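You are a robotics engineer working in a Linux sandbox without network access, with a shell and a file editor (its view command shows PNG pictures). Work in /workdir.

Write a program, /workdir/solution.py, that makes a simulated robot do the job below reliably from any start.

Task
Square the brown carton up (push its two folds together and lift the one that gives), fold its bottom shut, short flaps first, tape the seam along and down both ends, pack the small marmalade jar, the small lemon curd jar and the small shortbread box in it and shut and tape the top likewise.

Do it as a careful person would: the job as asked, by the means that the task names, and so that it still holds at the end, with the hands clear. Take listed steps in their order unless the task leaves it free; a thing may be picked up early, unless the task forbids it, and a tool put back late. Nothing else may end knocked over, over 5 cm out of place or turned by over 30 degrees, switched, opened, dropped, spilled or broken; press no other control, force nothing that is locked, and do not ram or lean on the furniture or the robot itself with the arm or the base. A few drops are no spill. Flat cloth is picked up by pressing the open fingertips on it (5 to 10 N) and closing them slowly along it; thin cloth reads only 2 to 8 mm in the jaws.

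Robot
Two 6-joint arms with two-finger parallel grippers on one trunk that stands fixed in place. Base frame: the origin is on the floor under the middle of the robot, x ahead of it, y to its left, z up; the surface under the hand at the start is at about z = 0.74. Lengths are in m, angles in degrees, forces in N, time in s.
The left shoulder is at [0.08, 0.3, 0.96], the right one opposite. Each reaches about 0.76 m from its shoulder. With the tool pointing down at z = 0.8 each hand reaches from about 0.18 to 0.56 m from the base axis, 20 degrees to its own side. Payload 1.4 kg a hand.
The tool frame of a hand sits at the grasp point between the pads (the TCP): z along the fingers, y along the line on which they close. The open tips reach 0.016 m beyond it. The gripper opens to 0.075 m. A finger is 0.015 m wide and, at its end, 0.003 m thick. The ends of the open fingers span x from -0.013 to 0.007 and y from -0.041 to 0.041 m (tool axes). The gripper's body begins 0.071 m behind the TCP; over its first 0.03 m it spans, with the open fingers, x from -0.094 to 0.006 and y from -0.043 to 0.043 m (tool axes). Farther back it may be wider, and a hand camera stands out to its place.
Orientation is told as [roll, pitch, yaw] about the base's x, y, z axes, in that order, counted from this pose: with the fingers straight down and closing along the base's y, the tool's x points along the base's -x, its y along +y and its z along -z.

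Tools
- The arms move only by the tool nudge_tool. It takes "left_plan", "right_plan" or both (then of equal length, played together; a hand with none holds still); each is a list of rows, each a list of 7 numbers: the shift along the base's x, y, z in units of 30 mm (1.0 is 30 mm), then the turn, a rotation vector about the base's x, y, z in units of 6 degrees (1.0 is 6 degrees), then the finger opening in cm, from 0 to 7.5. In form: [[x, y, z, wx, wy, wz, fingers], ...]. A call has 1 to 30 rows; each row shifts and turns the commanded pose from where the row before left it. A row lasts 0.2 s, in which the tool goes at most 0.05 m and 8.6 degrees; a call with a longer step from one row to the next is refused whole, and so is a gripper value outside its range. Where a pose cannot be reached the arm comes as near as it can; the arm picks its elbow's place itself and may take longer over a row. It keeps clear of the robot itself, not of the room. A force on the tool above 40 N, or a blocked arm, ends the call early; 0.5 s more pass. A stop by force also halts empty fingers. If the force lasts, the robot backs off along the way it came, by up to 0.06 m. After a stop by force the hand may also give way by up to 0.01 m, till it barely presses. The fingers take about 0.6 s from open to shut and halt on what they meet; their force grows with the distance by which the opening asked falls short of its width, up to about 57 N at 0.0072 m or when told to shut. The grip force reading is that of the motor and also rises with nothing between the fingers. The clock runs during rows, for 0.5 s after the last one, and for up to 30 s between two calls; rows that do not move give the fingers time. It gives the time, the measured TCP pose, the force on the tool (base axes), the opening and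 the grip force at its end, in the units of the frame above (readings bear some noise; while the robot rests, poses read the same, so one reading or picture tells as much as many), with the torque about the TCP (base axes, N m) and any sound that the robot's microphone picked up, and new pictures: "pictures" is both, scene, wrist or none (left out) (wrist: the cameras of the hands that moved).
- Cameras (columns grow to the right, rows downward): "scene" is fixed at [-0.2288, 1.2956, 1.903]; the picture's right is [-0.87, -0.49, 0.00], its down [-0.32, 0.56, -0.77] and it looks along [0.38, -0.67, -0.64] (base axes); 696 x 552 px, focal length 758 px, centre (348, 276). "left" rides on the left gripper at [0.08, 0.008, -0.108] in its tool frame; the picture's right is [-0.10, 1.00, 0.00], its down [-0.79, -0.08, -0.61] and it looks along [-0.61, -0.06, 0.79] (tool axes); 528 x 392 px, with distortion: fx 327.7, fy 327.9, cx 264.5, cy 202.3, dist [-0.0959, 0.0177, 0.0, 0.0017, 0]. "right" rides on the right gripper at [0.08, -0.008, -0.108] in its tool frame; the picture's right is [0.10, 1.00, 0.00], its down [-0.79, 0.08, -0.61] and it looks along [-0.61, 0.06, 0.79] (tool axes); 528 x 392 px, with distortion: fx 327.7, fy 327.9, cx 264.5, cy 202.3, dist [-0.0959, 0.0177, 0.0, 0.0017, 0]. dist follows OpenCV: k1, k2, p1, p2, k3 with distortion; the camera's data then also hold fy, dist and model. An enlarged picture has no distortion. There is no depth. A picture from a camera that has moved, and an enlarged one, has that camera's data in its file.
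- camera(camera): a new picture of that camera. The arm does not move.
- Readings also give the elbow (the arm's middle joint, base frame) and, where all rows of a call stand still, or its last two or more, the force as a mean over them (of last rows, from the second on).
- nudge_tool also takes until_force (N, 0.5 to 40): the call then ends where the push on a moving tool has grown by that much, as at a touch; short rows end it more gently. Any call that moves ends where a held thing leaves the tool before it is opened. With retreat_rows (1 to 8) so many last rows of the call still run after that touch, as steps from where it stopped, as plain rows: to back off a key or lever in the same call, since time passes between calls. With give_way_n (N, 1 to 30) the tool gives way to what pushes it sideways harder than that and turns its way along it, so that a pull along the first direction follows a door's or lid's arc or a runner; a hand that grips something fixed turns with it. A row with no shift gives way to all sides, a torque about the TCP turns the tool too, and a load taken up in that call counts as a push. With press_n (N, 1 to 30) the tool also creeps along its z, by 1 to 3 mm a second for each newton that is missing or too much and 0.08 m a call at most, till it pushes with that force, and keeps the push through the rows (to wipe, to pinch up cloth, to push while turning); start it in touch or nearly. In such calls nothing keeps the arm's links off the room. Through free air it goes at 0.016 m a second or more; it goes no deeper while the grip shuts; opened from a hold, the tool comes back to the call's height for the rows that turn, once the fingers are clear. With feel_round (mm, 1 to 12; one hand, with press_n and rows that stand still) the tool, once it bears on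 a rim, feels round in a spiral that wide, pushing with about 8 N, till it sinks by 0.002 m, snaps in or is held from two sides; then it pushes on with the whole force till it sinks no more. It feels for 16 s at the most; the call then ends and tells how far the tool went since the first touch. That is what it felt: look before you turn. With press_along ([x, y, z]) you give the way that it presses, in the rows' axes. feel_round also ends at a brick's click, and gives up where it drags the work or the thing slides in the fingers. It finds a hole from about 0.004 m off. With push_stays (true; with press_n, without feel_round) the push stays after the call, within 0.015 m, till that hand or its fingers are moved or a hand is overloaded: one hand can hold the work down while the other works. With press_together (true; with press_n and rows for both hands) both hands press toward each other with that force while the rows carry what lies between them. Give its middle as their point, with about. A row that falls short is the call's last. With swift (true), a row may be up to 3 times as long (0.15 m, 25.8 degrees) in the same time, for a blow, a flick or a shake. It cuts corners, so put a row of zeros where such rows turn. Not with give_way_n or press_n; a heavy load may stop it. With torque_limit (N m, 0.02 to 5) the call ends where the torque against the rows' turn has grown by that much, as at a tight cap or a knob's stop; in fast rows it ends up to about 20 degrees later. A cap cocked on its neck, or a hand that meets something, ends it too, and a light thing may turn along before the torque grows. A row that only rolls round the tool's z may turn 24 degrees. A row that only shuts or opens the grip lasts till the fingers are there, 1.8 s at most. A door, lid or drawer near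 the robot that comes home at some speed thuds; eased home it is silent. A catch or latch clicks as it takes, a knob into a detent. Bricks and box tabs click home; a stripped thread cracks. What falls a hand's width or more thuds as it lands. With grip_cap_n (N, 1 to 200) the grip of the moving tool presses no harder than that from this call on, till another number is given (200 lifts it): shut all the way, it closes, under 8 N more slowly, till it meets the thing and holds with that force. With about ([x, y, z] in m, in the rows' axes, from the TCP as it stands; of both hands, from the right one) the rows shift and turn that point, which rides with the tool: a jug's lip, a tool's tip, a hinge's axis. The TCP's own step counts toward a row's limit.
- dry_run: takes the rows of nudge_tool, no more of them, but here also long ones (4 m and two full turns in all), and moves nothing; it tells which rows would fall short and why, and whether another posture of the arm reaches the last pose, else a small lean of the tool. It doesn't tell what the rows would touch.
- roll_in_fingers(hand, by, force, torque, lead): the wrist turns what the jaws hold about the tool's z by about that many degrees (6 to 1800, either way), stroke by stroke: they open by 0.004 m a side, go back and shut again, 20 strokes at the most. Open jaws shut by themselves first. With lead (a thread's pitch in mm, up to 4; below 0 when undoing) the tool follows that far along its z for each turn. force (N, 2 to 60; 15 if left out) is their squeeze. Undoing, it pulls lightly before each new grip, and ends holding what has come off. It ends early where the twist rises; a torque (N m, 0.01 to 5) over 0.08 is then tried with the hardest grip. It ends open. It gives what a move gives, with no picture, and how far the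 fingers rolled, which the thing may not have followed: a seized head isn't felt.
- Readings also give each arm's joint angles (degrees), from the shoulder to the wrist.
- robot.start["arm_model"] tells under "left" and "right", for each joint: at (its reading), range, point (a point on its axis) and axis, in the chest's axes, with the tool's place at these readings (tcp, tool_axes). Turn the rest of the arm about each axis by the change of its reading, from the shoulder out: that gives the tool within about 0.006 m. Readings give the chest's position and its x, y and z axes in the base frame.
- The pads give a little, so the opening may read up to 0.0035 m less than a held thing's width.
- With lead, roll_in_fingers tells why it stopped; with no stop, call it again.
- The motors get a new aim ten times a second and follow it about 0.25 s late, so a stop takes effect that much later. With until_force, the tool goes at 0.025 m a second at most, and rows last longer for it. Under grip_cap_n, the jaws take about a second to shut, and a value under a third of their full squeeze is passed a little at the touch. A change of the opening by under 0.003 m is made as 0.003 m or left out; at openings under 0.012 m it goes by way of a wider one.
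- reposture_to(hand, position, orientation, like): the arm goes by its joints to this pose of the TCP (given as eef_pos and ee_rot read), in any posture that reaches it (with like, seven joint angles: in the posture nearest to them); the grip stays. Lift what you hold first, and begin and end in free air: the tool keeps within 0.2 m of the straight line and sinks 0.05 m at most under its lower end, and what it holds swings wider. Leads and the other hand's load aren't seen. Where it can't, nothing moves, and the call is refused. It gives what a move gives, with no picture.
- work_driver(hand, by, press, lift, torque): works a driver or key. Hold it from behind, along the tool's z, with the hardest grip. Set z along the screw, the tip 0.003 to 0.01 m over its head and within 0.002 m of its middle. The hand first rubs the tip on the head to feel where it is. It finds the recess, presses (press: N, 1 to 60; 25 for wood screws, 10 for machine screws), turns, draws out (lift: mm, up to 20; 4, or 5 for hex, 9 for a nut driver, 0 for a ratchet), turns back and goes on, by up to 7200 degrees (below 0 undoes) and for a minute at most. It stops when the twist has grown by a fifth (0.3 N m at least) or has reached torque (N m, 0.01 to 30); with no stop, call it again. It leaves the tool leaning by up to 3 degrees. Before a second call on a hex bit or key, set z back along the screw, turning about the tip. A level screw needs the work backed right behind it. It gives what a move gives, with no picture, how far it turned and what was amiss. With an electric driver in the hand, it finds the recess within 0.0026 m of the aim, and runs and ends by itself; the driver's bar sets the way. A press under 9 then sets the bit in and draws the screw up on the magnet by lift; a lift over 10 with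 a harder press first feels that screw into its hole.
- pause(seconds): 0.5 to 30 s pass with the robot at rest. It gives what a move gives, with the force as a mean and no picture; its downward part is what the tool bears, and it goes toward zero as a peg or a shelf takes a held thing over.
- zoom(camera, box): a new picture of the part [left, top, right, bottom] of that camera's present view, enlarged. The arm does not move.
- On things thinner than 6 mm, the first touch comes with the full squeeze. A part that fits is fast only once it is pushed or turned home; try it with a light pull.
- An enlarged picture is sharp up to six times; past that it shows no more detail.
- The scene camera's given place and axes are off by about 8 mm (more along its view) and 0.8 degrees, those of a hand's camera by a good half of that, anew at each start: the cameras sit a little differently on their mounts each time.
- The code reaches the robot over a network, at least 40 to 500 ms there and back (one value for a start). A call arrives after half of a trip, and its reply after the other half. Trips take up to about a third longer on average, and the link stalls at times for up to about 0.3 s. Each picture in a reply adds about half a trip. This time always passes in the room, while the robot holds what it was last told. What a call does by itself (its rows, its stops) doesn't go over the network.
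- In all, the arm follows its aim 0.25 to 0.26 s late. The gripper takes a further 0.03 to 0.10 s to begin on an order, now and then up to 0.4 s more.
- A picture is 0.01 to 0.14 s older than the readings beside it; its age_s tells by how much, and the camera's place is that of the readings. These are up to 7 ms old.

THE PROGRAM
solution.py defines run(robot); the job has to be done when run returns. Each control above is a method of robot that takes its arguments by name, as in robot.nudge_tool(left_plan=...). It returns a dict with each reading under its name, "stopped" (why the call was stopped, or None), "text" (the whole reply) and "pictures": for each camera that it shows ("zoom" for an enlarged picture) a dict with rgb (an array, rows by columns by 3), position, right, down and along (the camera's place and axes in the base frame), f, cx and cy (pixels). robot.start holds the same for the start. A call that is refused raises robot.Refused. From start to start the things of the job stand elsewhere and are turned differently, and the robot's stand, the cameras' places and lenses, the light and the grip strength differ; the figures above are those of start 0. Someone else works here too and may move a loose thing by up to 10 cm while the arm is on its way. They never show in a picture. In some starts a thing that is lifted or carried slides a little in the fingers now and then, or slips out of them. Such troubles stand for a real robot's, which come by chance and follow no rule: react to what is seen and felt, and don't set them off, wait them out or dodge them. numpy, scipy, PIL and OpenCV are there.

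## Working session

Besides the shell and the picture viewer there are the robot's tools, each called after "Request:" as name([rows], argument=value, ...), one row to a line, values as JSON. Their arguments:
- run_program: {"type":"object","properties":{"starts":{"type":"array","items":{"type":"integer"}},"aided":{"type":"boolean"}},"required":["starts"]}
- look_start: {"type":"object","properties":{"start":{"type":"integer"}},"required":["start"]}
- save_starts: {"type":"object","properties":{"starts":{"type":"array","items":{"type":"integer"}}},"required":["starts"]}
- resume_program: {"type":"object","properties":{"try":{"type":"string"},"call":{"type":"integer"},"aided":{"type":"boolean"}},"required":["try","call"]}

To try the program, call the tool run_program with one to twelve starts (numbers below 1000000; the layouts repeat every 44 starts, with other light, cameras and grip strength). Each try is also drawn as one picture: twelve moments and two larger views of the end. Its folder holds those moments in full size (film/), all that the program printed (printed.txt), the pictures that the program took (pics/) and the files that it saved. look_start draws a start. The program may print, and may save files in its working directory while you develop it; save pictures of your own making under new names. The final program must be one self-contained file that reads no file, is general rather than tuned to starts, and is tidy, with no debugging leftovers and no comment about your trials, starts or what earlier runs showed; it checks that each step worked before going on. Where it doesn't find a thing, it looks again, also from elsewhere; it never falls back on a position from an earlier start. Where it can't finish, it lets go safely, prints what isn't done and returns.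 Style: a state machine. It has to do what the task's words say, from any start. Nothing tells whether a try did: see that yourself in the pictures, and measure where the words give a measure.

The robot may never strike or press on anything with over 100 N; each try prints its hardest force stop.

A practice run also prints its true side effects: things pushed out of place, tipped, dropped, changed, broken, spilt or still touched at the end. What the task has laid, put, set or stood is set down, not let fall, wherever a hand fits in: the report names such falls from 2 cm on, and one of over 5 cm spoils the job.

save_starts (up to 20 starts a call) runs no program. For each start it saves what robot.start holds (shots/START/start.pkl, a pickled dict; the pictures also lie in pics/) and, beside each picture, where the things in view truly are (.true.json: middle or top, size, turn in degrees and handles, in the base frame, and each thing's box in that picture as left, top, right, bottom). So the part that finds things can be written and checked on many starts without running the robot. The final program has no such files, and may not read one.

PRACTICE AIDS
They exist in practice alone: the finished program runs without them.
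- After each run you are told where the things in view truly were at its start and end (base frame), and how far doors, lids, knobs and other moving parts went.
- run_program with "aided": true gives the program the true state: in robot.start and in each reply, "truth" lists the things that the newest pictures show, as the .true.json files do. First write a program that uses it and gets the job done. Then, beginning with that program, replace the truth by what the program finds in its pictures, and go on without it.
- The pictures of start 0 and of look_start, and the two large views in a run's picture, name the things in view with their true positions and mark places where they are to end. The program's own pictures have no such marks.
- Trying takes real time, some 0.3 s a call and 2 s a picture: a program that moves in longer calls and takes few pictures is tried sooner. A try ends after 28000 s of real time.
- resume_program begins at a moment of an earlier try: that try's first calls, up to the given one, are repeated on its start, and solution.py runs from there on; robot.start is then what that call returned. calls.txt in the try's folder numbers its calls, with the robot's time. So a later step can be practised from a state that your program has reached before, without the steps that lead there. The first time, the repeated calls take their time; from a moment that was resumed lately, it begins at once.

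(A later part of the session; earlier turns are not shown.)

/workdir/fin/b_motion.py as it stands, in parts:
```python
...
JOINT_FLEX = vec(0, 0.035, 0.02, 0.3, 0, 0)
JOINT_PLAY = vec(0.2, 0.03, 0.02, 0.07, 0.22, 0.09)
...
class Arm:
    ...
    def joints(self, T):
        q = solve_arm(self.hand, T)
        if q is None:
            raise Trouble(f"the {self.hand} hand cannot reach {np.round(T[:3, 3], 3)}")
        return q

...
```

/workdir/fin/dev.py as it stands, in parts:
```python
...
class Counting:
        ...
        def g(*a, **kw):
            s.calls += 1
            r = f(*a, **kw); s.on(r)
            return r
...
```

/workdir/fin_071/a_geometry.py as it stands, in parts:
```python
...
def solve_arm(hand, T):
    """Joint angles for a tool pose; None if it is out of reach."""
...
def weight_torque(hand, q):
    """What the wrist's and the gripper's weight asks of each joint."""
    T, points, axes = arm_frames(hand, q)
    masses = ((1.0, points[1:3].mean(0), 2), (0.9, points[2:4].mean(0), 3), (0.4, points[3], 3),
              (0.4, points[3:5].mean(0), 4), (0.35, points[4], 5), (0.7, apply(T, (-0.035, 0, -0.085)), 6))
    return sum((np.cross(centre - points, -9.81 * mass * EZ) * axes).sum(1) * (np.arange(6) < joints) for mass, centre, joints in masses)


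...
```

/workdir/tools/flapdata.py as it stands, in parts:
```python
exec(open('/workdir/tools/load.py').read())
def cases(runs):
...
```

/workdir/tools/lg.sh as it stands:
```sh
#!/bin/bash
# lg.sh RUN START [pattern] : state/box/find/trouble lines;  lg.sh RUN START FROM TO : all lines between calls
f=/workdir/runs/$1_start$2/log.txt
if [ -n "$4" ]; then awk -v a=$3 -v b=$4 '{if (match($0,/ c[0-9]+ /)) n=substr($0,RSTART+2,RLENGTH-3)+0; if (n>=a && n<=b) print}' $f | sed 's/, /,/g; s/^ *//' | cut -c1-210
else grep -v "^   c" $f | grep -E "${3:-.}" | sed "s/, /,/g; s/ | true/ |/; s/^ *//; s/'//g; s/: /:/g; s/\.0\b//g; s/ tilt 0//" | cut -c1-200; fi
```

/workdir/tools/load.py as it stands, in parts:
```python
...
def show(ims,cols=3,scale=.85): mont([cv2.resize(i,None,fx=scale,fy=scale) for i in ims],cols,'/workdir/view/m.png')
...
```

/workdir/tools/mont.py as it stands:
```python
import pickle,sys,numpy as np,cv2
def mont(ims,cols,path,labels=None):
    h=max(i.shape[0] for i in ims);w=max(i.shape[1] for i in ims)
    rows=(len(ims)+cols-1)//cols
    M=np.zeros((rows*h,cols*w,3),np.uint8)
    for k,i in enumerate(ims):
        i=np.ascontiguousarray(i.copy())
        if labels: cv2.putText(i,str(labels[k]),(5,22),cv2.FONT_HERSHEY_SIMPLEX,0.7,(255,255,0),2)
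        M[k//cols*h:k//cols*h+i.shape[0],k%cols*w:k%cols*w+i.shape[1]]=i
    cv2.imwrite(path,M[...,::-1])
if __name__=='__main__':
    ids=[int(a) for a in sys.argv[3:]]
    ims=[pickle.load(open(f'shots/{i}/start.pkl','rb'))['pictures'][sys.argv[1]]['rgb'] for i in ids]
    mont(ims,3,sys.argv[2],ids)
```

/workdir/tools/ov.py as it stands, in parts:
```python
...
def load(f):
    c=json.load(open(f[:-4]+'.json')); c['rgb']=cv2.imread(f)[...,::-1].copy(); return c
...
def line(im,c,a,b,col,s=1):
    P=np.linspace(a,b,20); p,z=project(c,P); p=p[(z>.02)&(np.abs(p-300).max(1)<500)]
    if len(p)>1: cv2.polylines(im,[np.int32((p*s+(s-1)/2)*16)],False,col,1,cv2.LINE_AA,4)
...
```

View /workdir/view/m.png

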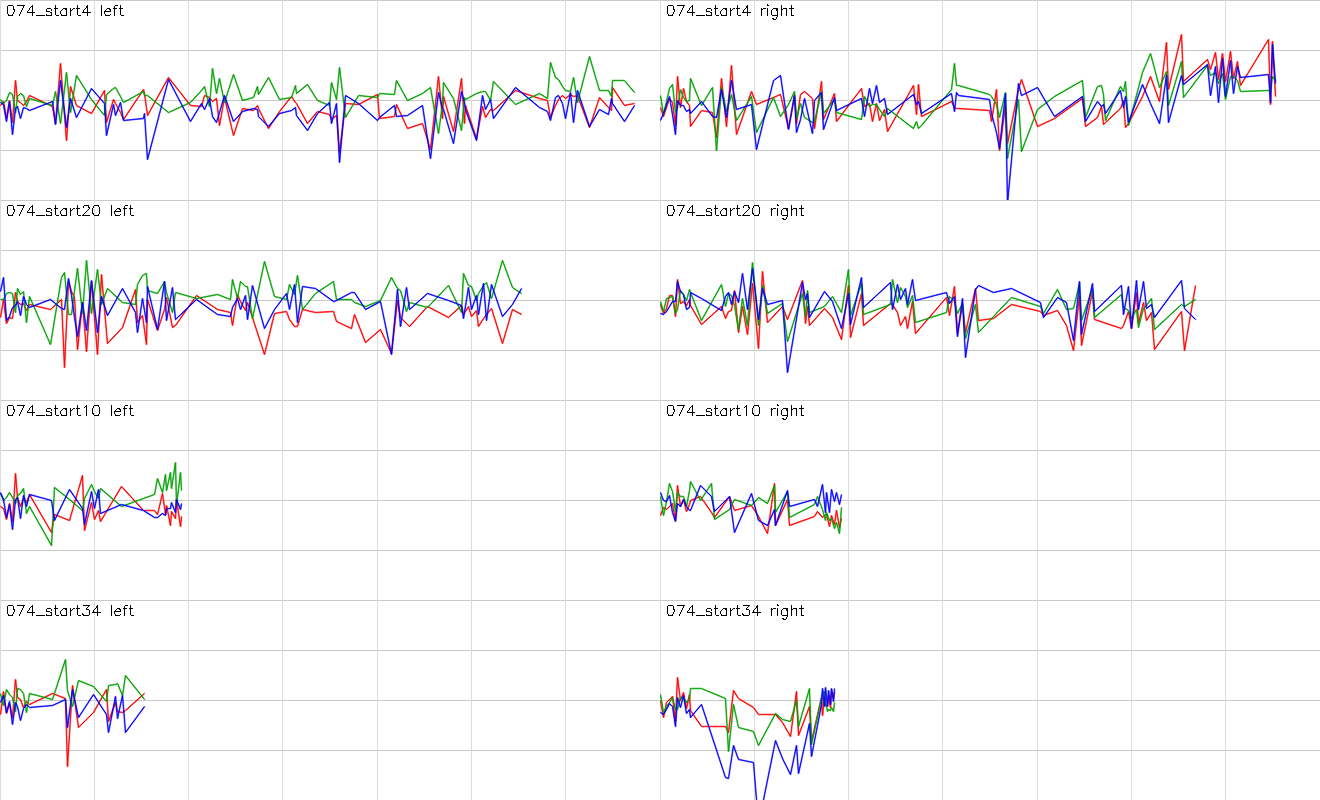

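```bash
cd /workdir; tools/lg.sh 074 34 31 70 | cut -c1-150 | grep -v "^BOX\|^BARE"; sed -n '/def lift/,/def plan_shift/p' fin/f_bench.py
```

```text
c31 t42 travel:541<survey:1370 L[0,3,-2] a1 f[6,3,3] w75 R[3,-1,-1] a1 f[-5,4,-3] w75 
== c31 t42 real125 make_room
c32 t45 travel:541<lift:1187 R[-1,3,-2] a1 f[0,0,3] w75 
FIND c33 tape gun [357,-319] -> [359,-320] 6 share 0.89 | true [361,-318,769] 6.0 0
c34 t47 lift:1195<lift:1420 R[-4,1,1] a1 f[1,1,3] w75 
c35 t48 settle:552<lift:1196 R[6,-1,0] a1 f[-5,-1,3] w75 
c36 t49 settle:552<lift:1196 R[3,-1,1] a1 f[-6,-2,2] w75 
c37 t50 fingers:556<lift:1197 R[1,0,1] a1 f[-4,0,2] w22 
c38 t51 lift:1204<lift:1420 R[1,0,0] a1 f[0,-1,-9] w22 
c39 t53 travel:541<set_down:1223 R[-2,-1,4] a2 f[-7,4,-2] w22 
c40 t54 set_down:1226<shift:1241 R[-2,-2,2] a1 f[1,1,0] w22 
c41 t55 release:1217<set_down:1227 R[-1,-1,-2] a1 f[0,2,5] w22 
c42 t58 fingers:556<release:1218 R[0,-1,-1] a1 f[0,1,0] w75 
c43 t58 set_down:1228<shift:1241 R[10,-6,1] a2 f[1,0,-3] w75 
== c43 t58 real159 make_room
c44 t62 travel:541<lift:1187 R[-4,4,1] a1 f[-6,-8,-1] w75 
FIND c45 shortbread box [281,-60] -> [281,-58] -94 share 0.56 | true [285,-59,760] 86.0 0
c46 t64 lift:1195<lift:1420 R[-7,0,-1] a1 f[0,0,5] w75 
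c47 t65 settle:552<lift:1196 R[3,3,0] a1 f[-5,-5,1] w75 
c48 t66 settle:552<lift:1196 R[3,1,1] a1 f[-4,-5,2] w75 
c49 t68 fingers:556<lift:1197 R[2,-1,2] a1 f[-3,-4,0] w49 
c50 t69 lift:1204<lift:1420 R[4,1,-1] a1 f[0,0,-4] w49 
c51 t73 travel:541<set_down:1223 R[-5,-2,0] a1 f[0,0,2] w49 
c52 t75 set_down:1226<shift:1241 R[1,-5,2] a1 f[-1,0,3] w49 
c53 t76 release:1217<set_down:1227 R[2,-4,-1] a1 f[3,-2,5] w49 
c54 t78 fingers:556<release:1218 R[2,-5,0] a1 f[0,0,0] w75 
c55 t79 set_down:1228<shift:1241 R[1,-4,-2] a1 f[2,-2,-2] w75 
== c55 t79 real202 make_room
c56 t82 travel:541<lift:1187 L[3,0,0] a1 f[-11,-2,-2] w75 
FIND c57 marmalade jar [443,394] -> [439,392] 0 share 0.71 | true [447,391,771] -84.0 0
c58 t83 lift:1195<lift:1420 L[-2,-1,2] a1 f[1,0,3] w75 
c59 t84 settle:552<lift:1196 L[3,-1,-2] a1 f[2,-1,3] w75 
c60 t85 settle:552<lift:1196 L[0,-1,1] a1 f[-3,-2,-3] w75 
c61 t88 fingers:556<lift:1197 L[0,0,3] a1 f[3,-1,0] w43 
c62 t89 lift:1204<lift:1420 L[-2,0,-7] a1 f[0,-1,-6] w43 
c63 t90 travel:541<set_down:1223 L[6,1,8] a2 f[-10,-4,0] w44 
c65 t92 set_down:1226<shift:1241 L[-3,1,14] a1 f[3,-2,11] w0 
c65 t92 set_down:1226<shift:1241 L[-3,1,14] a1 f[3,-2,11] w0 
c66 t93 release:1217<set_down:1227 L[-3,1,14] a1 f[2,0,13] w0 
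c67 t95 fingers:556<release:1218 L[-4,26,18] a4 f[0,5,14] w74 
c68 t96 set_down:1228<shift:1241 L[-4,11,-6] a3 f[1,1,-4] w75 
== c68 t96 real233 drag_flat
c69 t100 travel:541<look:1080 L[-2,8,0] a3 f[3,1,4] w75 R[-3,2,-15] a2 f[4,8,2] w75 
    def lift(self, thing, turn, grip, first):
        """Take a thing, after a last look at it from just above, and lift it off the table."""
        hand, arm, turn = thing.hand, self.arms[thing.hand], pose(0 * EZ, rot(EZ, turn))
        self.travel(grip=7.5, **{hand: self.hover(hand, thing.pose @ turn @ first)})
        planned = thing.pose
        self.find(thing, [self.view(hand)], [hand])
        if apart(planned, thing.pose)[0] > 0.025 or abs(wrap(azimuth(planned[:3, 0]) - azimuth(thing.pose[:3, 0]))) > 12:
            raise Trouble(f"the {thing.name} has been moved")
        T = thing.pose @ turn @ first
        if apart(self.goal(hand), T)[0] > 0.12:
            self.travel(**{hand: self.hover(hand, T)})
        self.move(step=0.02, **{hand: [self.hover(hand, T, 0.035), T]})
        self.settle([hand], 0.0025)
        self.grip_width = self.fingers(hand, 0, 200 if thing is self.gun else 30)
        if not thing.widths[0] < self.grip_width < thing.widths[1]:
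            self.fingers(hand, 7.5)
            raise Trouble(f"the {thing.name} is not held right")
        self.holding[hand], self.grip_on = thing, grip
        balls = np.column_stack([apply(inv(grip), thing.balls[:, :3]), thing.balls[:, 3]])
        arm.carry([balls], thing.weight, apply(inv(grip), (-0.02 * (thing is self.gun), 0, 0.03)), apply(inv(grip), ROLLER * (thing is self.gun)))
        self.move(step=0.02, **{hand: eased(hand, shifted(T, EZ * 0.035))})

    def still_held(self, thing):
        return abs(self.width(thing.hand) - self.grip_width) < 0.008

    def check_held(self, thing):
        if not self.still_held(thing):
            raise Trouble(f"the {thing.name} has slipped")

    def release(self, thing, opening=7.5):
        """Let the table or the carton take the weight, then open the fingers."""
        hand = thing.hand
        self.arms[hand].carry()
        self.move(loose=True, **{hand: (self.goal(hand), -EZ * 2)})
        self.fingers(hand, opening)
        self.holding[hand] = None

    def set_down(self, thing, place):
        hand, T = thing.hand, place @ self.grip_on
        self.travel(**{hand: eased(hand, shifted(T, EZ * 0.03))})
        thing.pose = place
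        self.check_held(thing)
        self.move(step=0.01, loose=True, **{hand: shifted(T, EZ * 0.002)})
        self.release(thing)
        self.move(loose=True, **{hand: self.hover(hand, T, 0.06)})

    def plan_shift(self, thing, grips, places, next_grip=None, rolls=(0,)):
```

```bash
cd /workdir; tools/lg.sh 074 4 450 467 | cut -c1-170 | grep -v "^BARE"; tools/lg.sh 074 4 473 490 | cut -c1-150 | grep -v "^BARE"; echo;  tools/lg.sh 074 20 406 424 | cut -c1-170; cat fin/c_views.py | sed -n '1,75p'
```

```text
BOX c450 exp[393,7][-86,0,0,2,3,2] est[396,8][-84,1,0,0,3,3]  sc[0.83] 5s | true M[399,2,787] yaw 96.0 tilt 90 wall 91.3 {'l': -0.0,'r': -1.5,'f': 0.7,'b': 0.3}
== c450 t881 real1464 fold_left
c451 t884 travel:541<hold_back_flap:1539 R[0,0,0] a1 f[-10,-3,-3] w60 
c452 t886 hold_back_flap:1540<fold_left:1554 R[-5,-4,-3] a1 f[1,-1,4] w60 
c453 t888 fingers:556<pinch:1520 R[-3,-3,-3] a1 f[-4,-2,4] w3 
c454 t889 hold_back_flap:1543<fold_left:1554 R[17,2,-2] a4 f[12,3,4] w3 
c455 t890 plant:1533<fold_left:1555 R[14,1,-3] a4 f[13,2,6] w3 
BOX c456 exp[370,0][-85,1,0,0,3,0] est[390,-5][-83,3,0,3,1,8]  sc[0.83] 2s | true M[390,-2,787] yaw 97.0 tilt 90 wall 91.3 {'l': -0.0,'r': -1.5,'f': 0.7,'b': 5.2}
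c457 t894 travel:541<fold_left:1563 L[-6,4,-9] a3 f[0,1,4] w0 
c458 t895 settle:552<travel:545 L[6,-6,6] a3 f[8,0,-1] w0 
c459 t896 settle:552<travel:545 L[3,-2,2] a1 f[1,1,-6] w0 
c460 t899 fold_left:1565<<module>:74 L[26,45,14] a10 f[-13,22,19] w0 
c461 t902 fold_left:1566<<module>:74 L[5,-2,2] a1 f[7,-3,-1] w0 
c462 t903 unpinch:1526<fold_left:1568 R[10,-7,-1] a4 f[4,0,0] w3 
c463 t904 fingers:556<unpinch:1527 R[1,5,4] a2 f[6,1,0] w60 
c464 t909 travel:541<look:1080 R[-6,3,-3] a1 f[5,3,5] w75 
c465 t911 travel:541<look:1080 L[8,-9,3] a3 f[1,2,-4] w74 
BOX c467 exp[390,-8][-83,0,53,3,1,8] est[378,-5][-84,2,3,2,3,4]  sc[0.83] 10s | true M[382,-10,787] yaw 96.0 tilt 90 wall 91.2 {'l': -0.0,'r': 1.4,'f': 0.7,'b': 0.9}
!! TROUBLE fold_left the left flap has not folded ['fold_left:1571']
c473 t924 travel:541<hold_back_flap:1539 R[-1,-2,0] a2 f[-10,-2,-1] w60 
c474 t925 settle:552<travel:545 R[4,5,5] a4 f[-10,-1,-1] w60 
c475 t926 settle:552<travel:545 R[-2,-1,-4] a0 f[1,1,2] w60 
c476 t928 hold_back_flap:1540<fold_left:1554 R[-1,-3,-1] a1 f[0,-1,4] w60 
c477 t929 fingers:556<pinch:1520 R[-2,-2,-3] a1 f[1,-1,6] w3 
c478 t931 hold_back_flap:1543<fold_left:1554 R[7,-8,-4] a2 f[-9,-8,2] w3 
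c479 t932 plant:1533<fold_left:1555 R[10,-7,-4] a2 f[12,1,7] w3 
BOX c480 exp[370,0][-85,1,1,0,1,0] est[383,-13][-83,2,3,2,2,5]  sc[0.83] 2s | true M[384,-8,787] yaw 96.0 tilt 90 wall 91.2 {'l': -0.0,'r': 1.4,'f': 0
c481 t935 travel:541<fold_left:1563 L[-3,-2,-5] a1 f[-1,-1,4] w0 
c482 t936 settle:552<travel:545 L[4,-2,0] a1 f[5,-2,0] w0 
c483 t937 settle:552<travel:545 L[1,0,-2] a1 f[8,-3,-3] w0 
c484 t941 fold_left:1565<<module>:74 L[31,47,20] a10 f[-12,23,19] w0 
c485 t943 fold_left:1566<<module>:74 L[2,-1,-2] a0 f[7,-3,-2] w0 
c486 t944 unpinch:1526<fold_left:1568 R[8,-11,-2] a4 f[3,-1,1] w3 
c487 t946 fingers:556<unpinch:1527 R[-1,1,4] a1 f[4,0,1] w60 
c488 t950 travel:541<look:1080 R[-1,4,2] a2 f[4,4,4] w75 
c489 t952 travel:541<look:1080 L[5,-7,3] a2 f[1,2,-4] w75 

BOX c406 exp[369,1][-86,-3,4,0,3,5] est[371,1][-86,-3,5,7,3,4]  sc[0.83] 5s | true M[372,2,787] yaw 94.0 tilt 90 wall 88.8 {'l': -0.4,'r': 0.1,'f': 0.4,'b': -0.5}
== c406 t821 real1328 fold_left
c407 t825 travel:541<hold_back_flap:1539 R[-1,0,-4] a2 f[-9,-2,-2] w60 
c408 t826 settle:552<travel:545 R[5,7,2] a3 f[7,2,1] w60 
c409 t827 settle:552<travel:545 R[-4,-1,-5] a2 f[7,4,0] w60 
c410 t829 hold_back_flap:1540<fold_left:1554 R[-4,-3,0] a1 f[0,-1,4] w60 
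c411 t831 fingers:556<pinch:1520 R[1,-1,-1] a1 f[0,-3,4] w3 
c412 t832 hold_back_flap:1543<fold_left:1554 R[-1,1,-2] a1 f[-8,0,2] w3 
c413 t834 plant:1533<fold_left:1555 R[4,1,-2] a1 f[8,2,8] w3 
BOX c414 exp[370,0][-85,-3,5,7,3,0] est[368,4][-84,1,1,5,4,4]  sc[0.79] 2s | true M[372,0,787] yaw 95.0 tilt 90 wall 88.8 {'l': -0.4,'r': 0.1,'f': 0.4,'b': 1.7}
c415 t838 travel:541<fold_left:1563 L[-4,7,-9] a2 f[0,0,5] w0 
c416 t839 settle:552<travel:545 L[9,-3,7] a3 f[7,1,0] w0 
c417 t840 settle:552<travel:545 L[5,-1,7] a2 f[7,-1,-2] w0 
c418 t844 fold_left:1565<<module>:74 L[6,0,2] a1 f[-7,3,4] w0 
c419 t846 fold_left:1566<<module>:74 L[6,1,5] a2 f[7,-2,0] w0 
c420 t848 unpinch:1526<fold_left:1568 R[5,2,0] a1 f[7,1,1] w3 
c421 t850 fingers:556<unpinch:1527 R[2,4,0] a1 f[8,2,1] w60 
c422 t854 travel:541<look:1080 L[4,-1,7] a2 f[0,2,-5] w75 R[-2,3,1] a0 f[3,-2,2] w75 
BOX c424 exp[368,3][-84,0,53,5,4,4] est[369,2][-85,-1,47,4,3,4]  sc[0.85] 5s | true M[372,0,787] yaw 95.0 tilt 90 wall 88.8 {'l': -0.4,'r': 48.0,'f': 0.4,'b': 0.3}
== c424 t854 real1372 crease_left


# ---------------------------------------------------------------- the hands' cameras

# Where the left hand's camera stands, what it looks at and how it is rolled; the right hand's are mirrored.
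SURVEY = (((0.22, 0.25, 1.10), (0.31, 0.39), 0), ((0.20, 0.31, 1.12), (0.50, 0.33), 0), ((0.26, 0.35, 1.00), (0.60, 0.02), -20),
          ((0.30, 0.37, 1.08), (0.55, 0.08), 35), ((0.33, 0.30, 1.06), (0.62, 0.05), 75), ((0.19, 0.24, 1.13), (0.50, 0.0), 0),
          ((0.24, 0.22, 1.00), (0.68, 0.0), 15), ((0.30, 0.17, 1.04), (0.65, 0.0), -75), ((0.25, 0.12, 1.05), (0.62, 0.15), -35),
          ((0.22, 0.13, 1.10), (0.34, -0.01), 0))

# The joints' zero errors: their mean and their spread. The shoulder's and the elbow's go with the wrist's, the tool's point being about right.
ZERO_ERROR = vec(-0.2, 0.2, -0.45, 0, 0, 0)
ZERO_SPREAD = np.array([[0.13, 0, 0, -0.16, 0.7, 0], [0, 0.13, 0, 1.02, 0, 0], [0, 0, 0.13, -1.2, 0, 0], *(2 * np.eye(6)[3:])])
MOUNT_SPREAD = vec(0.003, 0.003, 0.005, 0.35, 0.35, 0.35)
JOINT_SCATTER = vec(0.07, 0.05, 0.05, 0.05, 0.16, 0.06)

# The lowest and the highest hues of each colour, how softly it ends, and how much a pixel of another colour speaks against it.
COLOURS = {"table": ((-0.045, -0.07), (0.035, 0.06), 0.02, -1), "card": ((0.13, -0.9), (0.62, -0.08), 0.06, -1),
           "green": ((-2, -2), (-0.13, 0.3), 0.08, -1), "printed green": ((-2, -2), (-0.1, 0.3), 0.08, -0.3),
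           "orange": ((0.22, -2), (2, 0.1), 0.08, -1), "marmalade": ((0.3, -2), (2, 0.1), 0.08, -0.2),
           "yellow": ((0.03, -3), (0.4, -0.2), 0.06, -1), "curd": ((0.0, -3), (0.35, -0.35), 0.06, -0.2),
           "red": ((0.4, -0.45), (3, 0.3), 0.1, -1), "amber": ((0.22, -3), (1.0, -0.15), 0.1, -1)}


class View:
    """A picture from a hand's camera, freed of distortion, with where it was taken and which part of it the arms leave free."""

    def __init__(self, arm, other, shot):
        self.arm = arm
        self.lens = np.array([[shot["f"], 0, shot["cx"] - 0.5], [0, shot.get("fy", shot["f"]), shot["cy"] - 0.5], [0, 0, 1]])
        self.rgb = cv2.undistort(shot["rgb"], self.lens, np.array(shot.get("dist", [0] * 5), float))
        read = arm.joints(camera_pose(shot) @ inv(arm.mount))
        self.q = read + arm.slack(read)
        self.locate()
        self.maps, self.free = {}, np.ones(self.rgb.shape[:2], np.uint8)
        for centres, radii in (arm.balls(self.q + arm.offset), other.balls()):
            depths = (centres - self.pose[:3, 3]) @ self.pose[:3, 2]
            for centre, pixel, radius, depth in zip(centres, self.project(centres), radii, depths):
                size = shot["f"] * (radius + 0.003) * norm(centre - self.pose[:3, 3]) / depth ** 2
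                if depth > 2.2 * radius and size < 150:
                    cv2.circle(self.free, (int(pixel[0]), int(pixel[1])), int(size), 0, -1)
        self.free[230:] = cv2.erode(self.free, np.ones((1, 25)))[230:]
        self.free[-60:] = 0

    def locate(self):
        self.pose = tool_pose(self.arm.hand, self.q + self.arm.offset) @ self.arm.mount @ self.arm.mount_error

    def project(self, points):
        """Pixel places of points in the base frame."""
        p = (points - self.pose[:3, 3]) @ self.pose[:3, :3]
        return p[..., :2] / np.maximum(p[..., 2:], 0.01) * self.lens.diagonal()[:2] + self.lens[:2, 2]

    def rays(self, pixels):
        """Directions through pixels, in the camera's axes."""
        return np.concatenate([(pixels - self.lens[:2, 2]) / self.lens.diagonal()[:2], np.ones_like(pixels[..., :1])], -1)

    def sample(self, image, points):
        """What an image of this picture's size holds where the points are seen; zero where they are not."""
        return cv2.remap(np.float32(image), np.float32(self.project(points)), None, cv2.INTER_NEAREST)

    def hues(self):
        """Red against green and blue against green, the table's tint taken off."""
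        light = np.log(cv2.GaussianBlur(np.float32(self.rgb), None, 0.8) + 4)
        return light[..., [0, 2]] - light[..., [1]] - self.arm.tint

    def evidence(self, colour):
        """For each pixel, from -1 to 1, how much it speaks for a colour or for an edge."""
        if colour not in self.maps:
            if colour == "edge":
                light = np.log(cv2.GaussianBlur(np.float32(self.rgb), None, 1.0) + 10)
                score = np.tanh(norm(np.gradient(light, axis=(0, 1)), axis=0).max(-1) / 0.05) - 0.3
            elif colour == "no table":
                score = -self.evidence("table")
            else:
                low, high, soft, least = COLOURS[colour]
```

```bash
cd /workdir; tools/lg.sh 074 4 135 155 | cut -c1-200 | grep -v "^BARE"; tools/lg.sh 074 4 172 177 | cut -c1-150 | grep -v "^BARE"; echo;  tools/lg.sh 074 20 153 185 | cut -c1-200 | grep -v "settle\|fingers"
```

```text
BOX c135 exp[379,-1][-81,5,97,0,1,0] est[375,5][-82,2,109,2,2,0]  sc[0.97] 2s | true M[382,0,856] yaw -81.0 tilt 90 wall 87.1 {'l': 105.6,'r': 0.0,'f': -1.4,'b': 0.7}
c136 t231 travel:541<fold_right:1606 R[-3,2,-5] a1 f[0,0,4] w0 
c137 t232 settle:552<travel:545 R[4,-3,-3] a1 f[1,1,-3] w0 
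c138 t233 settle:552<travel:545 R[0,1,-3] a0 f[2,1,-6] w0 
c139 t236 fold_right:1607<<module>:74 R[10,-5,3] a3 f[-4,-2,3] w0 
c140 t238 fold_right:1608<<module>:74 L[1,1,0] a1 f[-1,2,10] w3 
c141 t240 fold_right:1609<<module>:74 R[3,1,-2] a0 f[5,4,3] w0 
c142 t242 fold_right:1612<<module>:74 L[0,1,-1] a0 f[1,3,9] w3 
c143 t245 travel:541<look:1080 R[1,3,-2] a1 f[2,-2,-4] w74 
BOX c144 exp[385,-50][-70,2,109,88,2,40] est[383,-44][-70,2,114,91,8,43]  sc[0.97] 5s | true M[390,-44,857] yaw -69.0 tilt 90 wall 87.4 {'l': 92.0,'r': 88.4,'f': 1.4,'b': 44.5}
== c144 t245 real486 fold_long
c145 t248 travel:541<fold_long:1621 R[-1,-2,-3] a2 f[-1,2,4] w0 
c146 t249 settle:552<travel:545 R[4,4,5] a3 f[4,2,4] w0 
c147 t250 settle:552<travel:545 R[1,-1,-1] a1 f[5,0,1] w0 
c148 t254 fold_long:1629<<module>:74 L[11,11,-3] a5 f[1,0,9] w3 R[-34,-14,-28] a9 f[-4,-2,11] w0 
!! TROUBLE fold_long the front flap does not go down ['fold_long:1631']
c149 t260 travel:541<withdraw:1854 R[0,-1,-2] a1 f[-4,3,-5] w0 
c150 t261 unpinch:1526<put_by:1848 L[8,6,2] a4 f[0,0,4] w3 
c151 t263 fingers:556<unpinch:1527 L[8,5,2] a3 f[-1,2,4] w60 
c152 t269 travel:541<withdraw:1854 L[2,1,-1] a0 f[-6,-3,-4] w60 
== c152 t269 real527 take_stock
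c153 t272 travel:541<look:1080 R[2,-4,-1] a2 f[2,-2,-5] w75 L[0,2,-4] a2 f[0,-1,-4] w75 
BOX c155 exp[383,-44][-70,2,114,91,8,43] est[396,-47][-63,4,85,80,12,23]  sc[0.95] 7s | true M[399,-47,856] yaw -63.0 tilt 90 wall 90.9 {'l': 91.7,'r': 80.5,'f': 8.6,'b': 24.1}
== c155 t272 real533 fold_right
BOX c172 exp[385,-50][-70,0,94,88,15,40] est[389,-38][-71,-2,95,91,11,44]  sc[0.97] 6s | true M[394,-40,858] yaw -70.0 tilt 90 wall 92.2 {'l': 91.6,'r
== c172 t304 real586 fold_long
c173 t307 travel:541<fold_long:1621 R[-1,1,-2] a1 f[-1,0,4] w0 
c174 t311 fold_long:1629<<module>:74 L[2,2,3] a2 f[1,1,9] w3 R[0,4,1] a2 f[-1,0,14] w0 
c175 t312 fold_long:1633<<module>:74 L[8,1,7] a3 f[-2,0,-3] w3 
c176 t313 unpinch:1526<fold_long:1634 L[8,2,8] a2 f[-1,-1,-4] w3 
c177 t315 fingers:556<unpinch:1527 L[1,-1,3] a0 f[0,-1,-4] w30 

BOX c153 exp[364,11][-94,0,53,0,3,0] est[366,11][-88,8,5,2,3,0]  sc[0.95] 6s | true M[368,9,856] yaw -87.0 tilt 90 wall 81.8 {'l': 1.5,'r': 0.0,'f': 0.1,'b': -2.0}
!! TROUBLE fold_left the left flap has not folded ['fold_left:1571']
c154 t288 travel:541<withdraw:1854 R[2,-6,-3] a1 f[0,1,4] w75 
c155 t291 travel:541<withdraw:1854 L[-2,8,-2] a2 f[1,0,3] w75 
== c155 t291 real534 take_stock
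c156 t294 travel:541<look:1080 L[2,0,2] a0 f[1,-1,-4] w75 R[-3,2,1] a1 f[2,-1,-4] w75 
BOX c158 exp[366,11][-88,8,5,2,3,0] est[367,11][-87,8,5,2,3,0]  sc[0.95] 6s | true M[368,9,856] yaw -87.0 tilt 90 wall 81.8 {'l': 1.5,'r': 0.0,'f': 0.1,'b': -2.0}
== c158 t294 real541 fold_left
c159 t298 travel:541<hold_back_flap:1539 R[-2,1,-4] a1 f[-9,-1,-3] w60 
c162 t302 hold_back_flap:1540<fold_left:1554 R[-2,-3,-4] a1 f[1,-1,3] w60 
c164 t305 hold_back_flap:1543<fold_left:1554 R[-1,-1,-5] a1 f[-11,-2,0] w3 
c165 t307 plant:1533<fold_left:1555 R[-1,-3,-5] a0 f[11,1,10] w3 
BOX c166 exp[370,0][-85,8,5,2,3,0] est[365,10][-84,10,2,4,2,2]  sc[0.96] 2s | true M[364,10,857] yaw -85.0 tilt 90 wall 80.1 {'l': 1.5,'r': 0.0,'f': 0.1,'b': 1.0}
c167 t310 travel:541<fold_left:1563 L[-3,-3,1] a1 f[-2,-1,5] w0 
c170 t316 fold_left:1565<<module>:74 L[-4,1,-6] a1 f[-6,3,1] w0 
c171 t319 fold_left:1566<<module>:74 L[2,-5,5] a1 f[6,-2,2] w0 
c172 t320 unpinch:1526<fold_left:1568 R[-1,-3,-4] a1 f[-3,-1,-2] w3 
c174 t326 travel:541<look:1080 R[-2,-2,2] a1 f[5,2,4] w75 L[-1,1,2] a0 f[0,0,-5] w75 
BOX c176 exp[365,-2][-84,0,53,4,2,2] est[361,3][-86,3,54,3,0,1]  sc[0.94] 7s | true M[363,2,856] yaw -85.0 tilt 90 wall 87.0 {'l': 53.4,'r': 0.0,'f': -1.5,'b': -2.0}
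== c176 t326 real591 crease_left
c177 t331 travel:541<crease_left:1578 L[4,-5,-2] a1 f[1,0,2] w50 
c180 t337 crease_left:1579<<module>:74 L[-2,0,1] a1 f[-1,-1,7] w42 
c181 t340 crease_left:1580<<module>:74 L[2,-3,1] a1 f[2,-5,3] w12 
c182 t342 crease_left:1581<<module>:74 L[1,1,-7] a1 f[0,-2,-4] w60 
c183 t345 travel:541<look:1080 L[-4,-7,1] a1 f[3,-2,6] w75 R[-2,2,1] a1 f[-2,-5,-7] w75 
BOX c185 exp[361,3][-86,3,90,3,0,1] est[368,-1][-85,4,88,6,2,0]  sc[0.95] 6s | true M[369,0,856] yaw -85.0 tilt 90 wall 84.3 {'l': 151.4,'r': 0.0,'f': -1.4,'b': -2.0}
== c185 t345 real612 fold_right
```

```bash
cd /workdir; tools/lg.sh 074 10 | cut -c1-200 | tail -32 | head -16; tools/lg.sh 074 34 160 178 | cut -c1-200; sed -n '/def plan_shift/,$p' fin/f_bench.py;  sed -n '/def free_places/,/def lift/p' fin/f_bench.py
```

```text
== c136 t244 real501 take_gun
FIND c138 tape gun [360,-420] -> [368,-418] 72 share 0.75 | [371,-418,769] 71 0
== c145 t263 real533 tape
== c163 t313 real616 take_stock
BARE 1 0.032 [np.float64(0.048),np.float64(0.064)]
BOX c166 exp[376,-43][109,0,90,101,90,91] est[376,-46][111,1,90,88,90,88]  sc[0.94] 8s | M[379,-47,856] yaw -69 tilt 90 wall 87.8 {l:94.1,r:90,f:90.3,b:90}
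== c166 t318 real624 steer
BARE 1 0 [np.float64(0.184),np.float64(0)]
BOX c174 exp[345,0][182,1,90,88,90,88] est[335,2][177,8,91,82,95,72]  sc[0.94] 7s | M[348,-3,856] yaw 0 tilt 90 wall 87.8 {l:94,r:90,f:90.3,b:89.9}
== c174 t333 real646 fold_right
!! TROUBLE fold_right the left hand cannot reach [ 0.467 -0.013  0.923] [fold_right:1596,travel:520,joints:311]
== c176 t340 real651 take_stock
BARE 1 0.016 [np.float64(0.184),np.float64(0.016)]
BOX c179 exp[335,2][177,8,91,82,95,72] est[336,2][177,8,91,82,109,74]  sc[0.94] 6s | M[348,-3,856] yaw 0 tilt 90 wall 87.8 {l:94,f:90.3,b:89.9}
== c179 t343 real657 fold_right
!! TROUBLE fold_right the left hand cannot reach [ 0.468 -0.012  0.92 ] [fold_right:1596,travel:520,joints:311]
BOX c160 exp[369,-39][-74,0,98,91,90,90] est[375,-38][-70,2,100,83,91,88]  sc[0.98] 5s | true M[376,-40,856] yaw -70.0 tilt 90 wall 87.8 {'l': 91.2,'r': 90.0,'f': 90.3,'b': 89.2}
== c160 t256 real514 take_gun
c161 t262 travel:541<lift:1187 R[4,-18,-2] a2 f[0,0,3] w75 
FIND c162 tape gun [360,-400] -> [357,-402] 43 share 0.85 | true [361,-397,769] 41.0 0
c163 t264 lift:1195<lift:1420 R[-3,-9,-4] a1 f[1,1,3] w75 
c164 t265 settle:552<lift:1196 R[-7,1,-5] a2 f[1,-3,0] w75 
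c165 t266 settle:552<lift:1196 R[15,-3,2] a3 f[0,-1,-5] w75 
c166 t268 fingers:556<lift:1197 R[14,-3,2] a2 f[0,0,-1] w22 
c167 t269 lift:1204<lift:1420 R[11,-3,2] a2 f[0,-2,-8] w22 
TEXT stopped in row 3 (right hand): the held thing left the tool; the commanded pose is now the measured one
c168 t271 take_gun:1662<<module>:74 R[0,0,0] a0 f[0,0,0] w0 stopped in row 3 (right hand): the held thing left the tool; the commanded pose is now the measured one
!! TROUBLE take_gun stopped in row 3 (right hand): the held thing left the tool ['take_gun:1662','move:516','send:1898','send:492']
c169 t272 unpinch:1526<put_by:1848 R[1,0,2] a0 f[-3,2,-3] w0 
c170 t274 fingers:556<unpinch:1527 R[2,-1,2] a0 f[0,0,0] w60 
c171 t278 travel:541<withdraw:1854 R[2,2,6] a2 f[0,-2,-5] w60 
== c171 t278 real549 find_slipped
c172 t279 travel:541<look:1080 R[-2,3,8] a1 f[-1,-4,3] w75 
c174 t281 travel:541<look:1080 R[1,2,4] a2 f[-6,2,-4] w75 
FIND c175 tape gun [368,-404] -> [369,-504] 61 share 0.86 | true [377,-500,769] 60.0 0
== c175 t281 real557 take_stock
c176 t285 travel:541<look:1080 R[-1,1,2] a2 f[2,-1,-4] w75 
BOX c177 exp[375,-38][-70,2,100,83,91,88] est[375,-38][-70,2,99,68,85,84]  sc[0.98] 7s | true M[376,-41,856] yaw -70.0 tilt 90 wall 87.7 {'l': 91.2,'r': 89.5,'f': 87.3,'b': 84.7}
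== c177 t285 real563 take_gun
!! TROUBLE take_gun there is no room to move what has to be moved ['take_gun:1660','make_room:1417','shift:1242']
c178 t288 travel:541<withdraw:1854 R[2,-2,1] a1 f[1,1,4] w75 
== c178 t288 real567 take_stock
    def plan_shift(self, thing, grips, places, next_grip=None, rolls=(0,)):
        """A way to take a thing, with the first of the places that the hand can serve and where it can take it with the next grip."""
        hand, blocks, ways = thing.hand, self.obstacles(thing), self.takes(thing, grips, rolls)[:6]
        for place, way in itertools.product(places() if ways else (), ways):
            if all(self.room(hand, place @ grip, blocks, margin=7) > 0.012 for grip in (way[1], way[1] if next_grip is None else next_grip)):
                return thing, way, place

    def shift(self, plans):
        """Carry out the first of the plans that came to something."""
        for thing, way, place in filter(None, plans):
            self.lift(thing, *way)
            return self.set_down(thing, place)
        raise Trouble("there is no room to move what has to be moved")
    def free_places(self, thing, blocks, turns, cost):
        """Poses in which the thing lies on the table clear of the blocks, the cheapest first."""
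        x, y, turn = (a.ravel() for a in np.meshgrid(np.arange(0.2, 0.7, 0.02), np.arange(-0.1, 0.64, 0.02) * SIDE[thing.hand], turns))
        places = pose(np.column_stack([x, y, x * 0 + TABLE]), rot(EZ, turn))
        centres = thing.balls[:, :3] @ places[:, :3, :3].transpose(0, 2, 1) + places[:, None, :3, 3]
        fits = (self.on_top(centres, 0.03) & (centres[..., 0] > 0.21)).all(1)
        fits[fits] = (distance_to(blocks, centres[fits]) - thing.balls[:, 3]).min(1) > 0.01
        return sorted(places[fits], key=cost)

    def takes(self, thing, grips, rolls=(0,)):
        """The ways to take a thing: the turn of its pose that is meant, the grip that it ends in, and that grip as it is first made."""
        hand, blocks, ways = thing.hand, self.obstacles(thing), []
        for roll, grip, turn in itertools.product(rolls, grips, range(0, 360, thing.period)):
            first = turned(grip, grip[:3, 3], EX, roll)
            T = thing.pose @ pose(0 * EZ, rot(EZ, turn)) @ first
            room = min(self.room(hand, U, blocks) for U in (T, self.hover(hand, T)))
            if room > 0.002:
                ways.append((abs(roll) + abs(grip[0, 2]) * 40 + abs(solve_arm(hand, T)[5]) / 9 + max(0, 0.02 - room) * 2000, turn, grip, first))
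        return [way[1:] for way in sorted(ways, key=lambda way: way[0])]

    def hover(self, hand, T, distance=0.09):
        return eased(hand, shifted(T, unit(EZ - T[:3, 2]) * distance))

    def lift(self, thing, turn, grip, first):
```

```bash
cd /workdir; cat > /tmp/s4.py <<'E'
exec(open('/workdir/tools/load.py').read())
np.set_printoptions(precision=2)
R=[]
for run in ('074_start4','074_start20','074_start10','074_start34'):
    L=pickle.load(open(f'/workdir/runs/{run}/joints.pkl','rb')); prev={}
    for e in L:
        h=e['h']; p=prev.get(h); prev[h]=e
        if p is None or not e['who'].startswith('settle'): continue
        if run=='074_start4' and h=='right' and e['c']>515: continue
        if run=='074_start34' and h=='right' and 64<e['c']<168: continue
        f=lambda T: solve_arm(h,T)
        for j in range(6):
            R.append((j,p['way'][j],e['way'][j],(f(e['told'])-f(p['told']))[j],(f(e['read'])-f(p['read']))[j],(f(p['told'])-f(p['read']))[j],(f(e['told'])-f(e['read']))[j],e['load']))
R=np.array(R); print(len(R)//6)
ims=[]
for j in range(6):
    X=R[(R[:,0]==j)&(R[:,7]==0)]
    im=np.full((420,440,3),255,np.uint8); g=lambda x,y:(int(220+x*40),int(210-y*60))
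    for k in range(-5,6): cv2.line(im,g(k,-4),g(k,4),(225,225,225) if k else (120,120,120)); cv2.line(im,g(-6,k),g(6,k),(225,225,225) if k else (120,120,120))
    # x: told minus old reading ; y: how far it moved
    for r in X: cv2.circle(im,g(r[5]+r[3],r[4]),2,(255,0,0) if r[1]!=r[2] else (0,0,255),-1)
    cv2.putText(im,f'J{j+1}',(5,15),0,.5,(0,0,0),1); ims.append(im)
show(ims,3,1)
E
python3 /tmp/s4.py
```

```text
158
```

View /workdir/view/m.png

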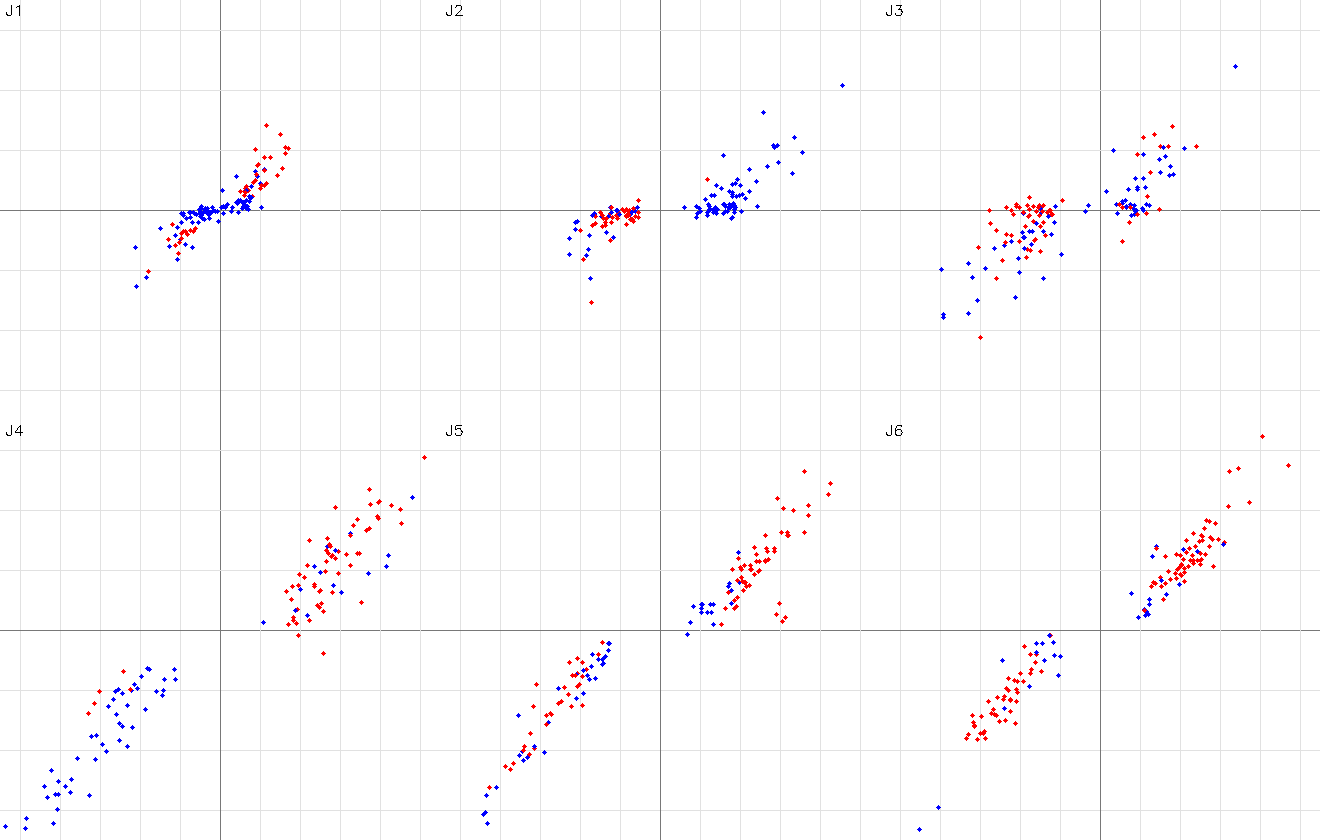

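```bash
cd /workdir; cat > /tmp/s5.py <<'E'
exec(open('/workdir/tools/load.py').read())
np.set_printoptions(precision=2)
R=[];TR=[]
for run in ('074_start4','074_start20','074_start10','074_start34'):
    L=pickle.load(open(f'/workdir/runs/{run}/joints.pkl','rb')); prev={}
    for e in L:
        h=e['h']; p=prev.get(h); prev[h]=e
        if run=='074_start4' and h=='right' and e['c']>515: continue
        if run=='074_start34' and h=='right' and 64<e['c']<168: continue
        f=lambda T: solve_arm(h,T)
        def true(x):
            q=f(x['read']); return q+x['offset']+JOINT_FLEX*weight_torque(h,q)-JOINT_PLAY*x['way']
        if e['who'].startswith('travel') and not e['load']: TR.append((e['way'],f(e['told'])-f(e['read']),e['q']-true(e),e['lag'],e['bias'],e['run']))
        if p is None or not e['who'].startswith('settle') or e['load']: continue
        R.append((p['way'],e['way'],p['q']-true(p),e['q']-true(e),f(p['told'])-f(p['read']),f(e['told'])-f(e['read']),f(e['read'])-f(p['read']),np.ones(6)*p['who'].startswith('settle')))
R=np.array(R);TR=np.array(TR); print(R.shape,TR.shape)
for j in range(6):
    for w in (1,-1):
        X=R[R[:,1,j]==w][:,:,j]; mv=np.abs(X[:,6])>.2; T=TR[(TR[:,0,j]==w)&(np.abs(TR[:,5,j])>3)][:,:,j]
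        same=X[:,0]==w
        print(f'J{j+1} way{w:2d} travel lag {T[:,1].mean():.2f}±{T[:,1].std():.2f} short {T[:,2].mean():.2f}±{T[:,2].std():.2f} learnt {T[:,3].mean():.2f} | settle moved {mv.sum()}/{len(X)} lag {X[mv,5].mean():.2f}±{X[mv,5].std():.2f} | same: before {X[same,2].mean():.2f} after {X[same,3].mean():.2f}±{X[same,3].std():.2f} | back({(~same).sum()}): before {X[~same,2].mean():.2f} after {X[~same,3].mean():.2f}±{X[~same,3].std():.2f}')
E
python3 /tmp/s5.py
```

```text
(139, 8, 6) (432, 6, 6)
J1 way 1 travel lag 0.29±0.37 short -0.05±0.35 learnt 0.34 | settle moved 41/67 lag 0.38±0.26 | same: before 0.15 after -0.03±0.16 | back(30): before 0.36 after 0.15±0.24
J1 way-1 travel lag -0.30±0.27 short 0.06±0.32 learnt 0.35 | settle moved 28/72 lag -0.58±0.29 | same: before -0.12 after 0.05±0.17 | back(14): before -0.29 after -0.22±0.14
J2 way 1 travel lag 1.14±0.42 short -0.03±0.44 learnt 0.92 | settle moved 31/71 lag 1.63±0.49 | same: before 0.28 after -0.01±0.28 | back(1): before 0.16 after -0.30±0.00
J2 way-1 travel lag -0.67±0.46 short 0.09±0.43 learnt 0.95 | settle moved 21/68 lag -1.16±0.44 | same: before -0.42 after -0.17±0.30 | back(43): before -0.45 after -0.34±0.28
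J3 way 1 travel lag 0.69±0.47 short -0.03±0.47 learnt 1.00 | settle moved 29/56 lag 0.60±0.46 | same: before 0.23 after -0.14±0.32 | back(17): before 0.48 after 0.04±0.58
J3 way-1 travel lag -1.37±0.54 short -0.01±0.59 learnt 1.01 | settle moved 49/83 lag -1.47±0.56 | same: before -0.43 after 0.27±0.38 | back(51): before -0.49 after -0.28±0.42
J4 way 1 travel lag 1.57±0.62 short 0.09±0.73 learnt 1.60 | settle moved 71/77 lag 1.79±0.55 | same: before 0.79 after -0.17±0.39 | back(62): before 1.38 after 0.27±0.67
J4 way-1 travel lag -1.78±1.04 short -0.13±1.09 learnt 1.55 | settle moved 62/62 lag -1.33±0.65 | same: before -1.02 after 1.53±0.97 | back(5): before -0.93 after -0.01±0.27
J5 way 1 travel lag 1.36±0.57 short 0.03±0.59 learnt 1.45 | settle moved 68/73 lag 1.30±0.45 | same: before 0.08 after -0.37±0.21 | back(55): before 0.91 after 0.21±0.52
J5 way-1 travel lag -1.54±0.58 short -0.09±0.65 learnt 1.40 | settle moved 66/66 lag -1.27±0.29 | same: before -0.50 after 0.91±0.59 | back(33): before -0.74 after 0.08±0.35
J6 way 1 travel lag 1.44±0.64 short 0.06±0.73 learnt 1.46 | settle moved 78/78 lag 0.97±0.36 | same: before 0.14 after -0.59±0.34 | back(62): before 0.82 after -0.31±0.36
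J6 way-1 travel lag -1.60±0.75 short -0.10±0.80 learnt 1.45 | settle moved 59/61 lag -1.20±0.31 | same: before -0.51 after 0.94±0.85 | back(44): before -0.63 after 0.36±0.33
```

```bash
cd /workdir; cat > /tmp/s6.py <<'E'
exec(open('/workdir/tools/load.py').read())
np.set_printoptions(precision=2)
R=[]
for run in ('074_start4','074_start20','074_start10','074_start34'):
    L=pickle.load(open(f'/workdir/runs/{run}/joints.pkl','rb')); prev={}
    for e in L:
        h=e['h']; p=prev.get(h); prev[h]=e
        if run=='074_start4' and h=='right' and e['c']>515: continue
        if run=='074_start34' and h=='right' and 64<e['c']<168: continue
        f=lambda T: solve_arm(h,T)
        if p is None or not e['who'].startswith('settle') or e['load']: continue
        R.append((p['way'],e['way'],f(p['told'])-f(p['read']),f(e['told'])-f(e['read']),f(e['read'])-f(p['read']),np.ones(6)*p['who'].startswith('settle'),e['lag'],e['bias'],f(e['told'])-f(p['read'])))
R=np.array(R)
for j in range(6):
  for name,sel in (('same',R[:,0,j]==R[:,1,j]),('back',R[:,0,j]!=R[:,1,j])):
    X=R[sel&(np.abs(R[:,4,j])>.15)][:,:,j]; w=X[:,1]
    A=np.column_stack([w*X[:,6],X[:,7],X[:,2]-X[:,0]*X[:,6]-X[:,7],X[:,8]-w*X[:,6]-X[:,7]]); y=X[:,3]
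    c=np.linalg.lstsq(A,y,rcond=None)[0]; c2=np.linalg.lstsq(A[:,:2],y,rcond=None)[0]
    print(f'J{j+1}',name,len(X),'lag,bias,prev excess,lead excess',c,'res',(y-A@c).std().round(2),'| abs',c2,(y-A[:,:2]@c2).std().round(2))
E
python3 /tmp/s6.py
```

```text
J1 same 32 lag,bias,prev excess,lead excess [0.6  0.94 0.78 0.18] res 0.16 | abs [1.27 0.74] 0.26
J1 back 44 lag,bias,prev excess,lead excess [0.56 0.7  0.34 0.26] res 0.19 | abs [1.29 0.58] 0.23
J2 same 43 lag,bias,prev excess,lead excess [0.79 0.8  0.85 0.23] res 0.25 | abs [1.58 0.23] 0.51
J2 back 17 lag,bias,prev excess,lead excess [0.82 0.78 0.42 0.44] res 0.27 | abs [1.16 0.99] 0.34
J3 same 46 lag,bias,prev excess,lead excess [0.64 0.86 0.69 0.25] res 0.29 | abs [1.01 0.93] 0.58
J3 back 35 lag,bias,prev excess,lead excess [0.64 1.09 0.32 0.41] res 0.41 | abs [0.91 1.28] 0.49
J4 same 71 lag,bias,prev excess,lead excess [ 0.66  0.18  0.77 -0.12] res 0.4 | abs [0.86 0.06] 0.53
J4 back 64 lag,bias,prev excess,lead excess [0.51 0.88 0.81 0.34] res 0.39 | abs [1.   0.18] 0.58
J5 same 48 lag,bias,prev excess,lead excess [ 0.67  0.69  1.33 -0.22] res 0.18 | abs [0.73 0.49] 0.25
J5 back 86 lag,bias,prev excess,lead excess [0.78 0.33 0.18 0.15] res 0.34 | abs [0.98 0.21] 0.37
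J6 same 32 lag,bias,prev excess,lead excess [ 0.66  0.89  1.54 -0.32] res 0.27 | abs [0.69 0.74] 0.33
J6 back 105 lag,bias,prev excess,lead excess [0.57 0.68 0.3  0.1 ] res 0.22 | abs [0.75 0.45] 0.27
```

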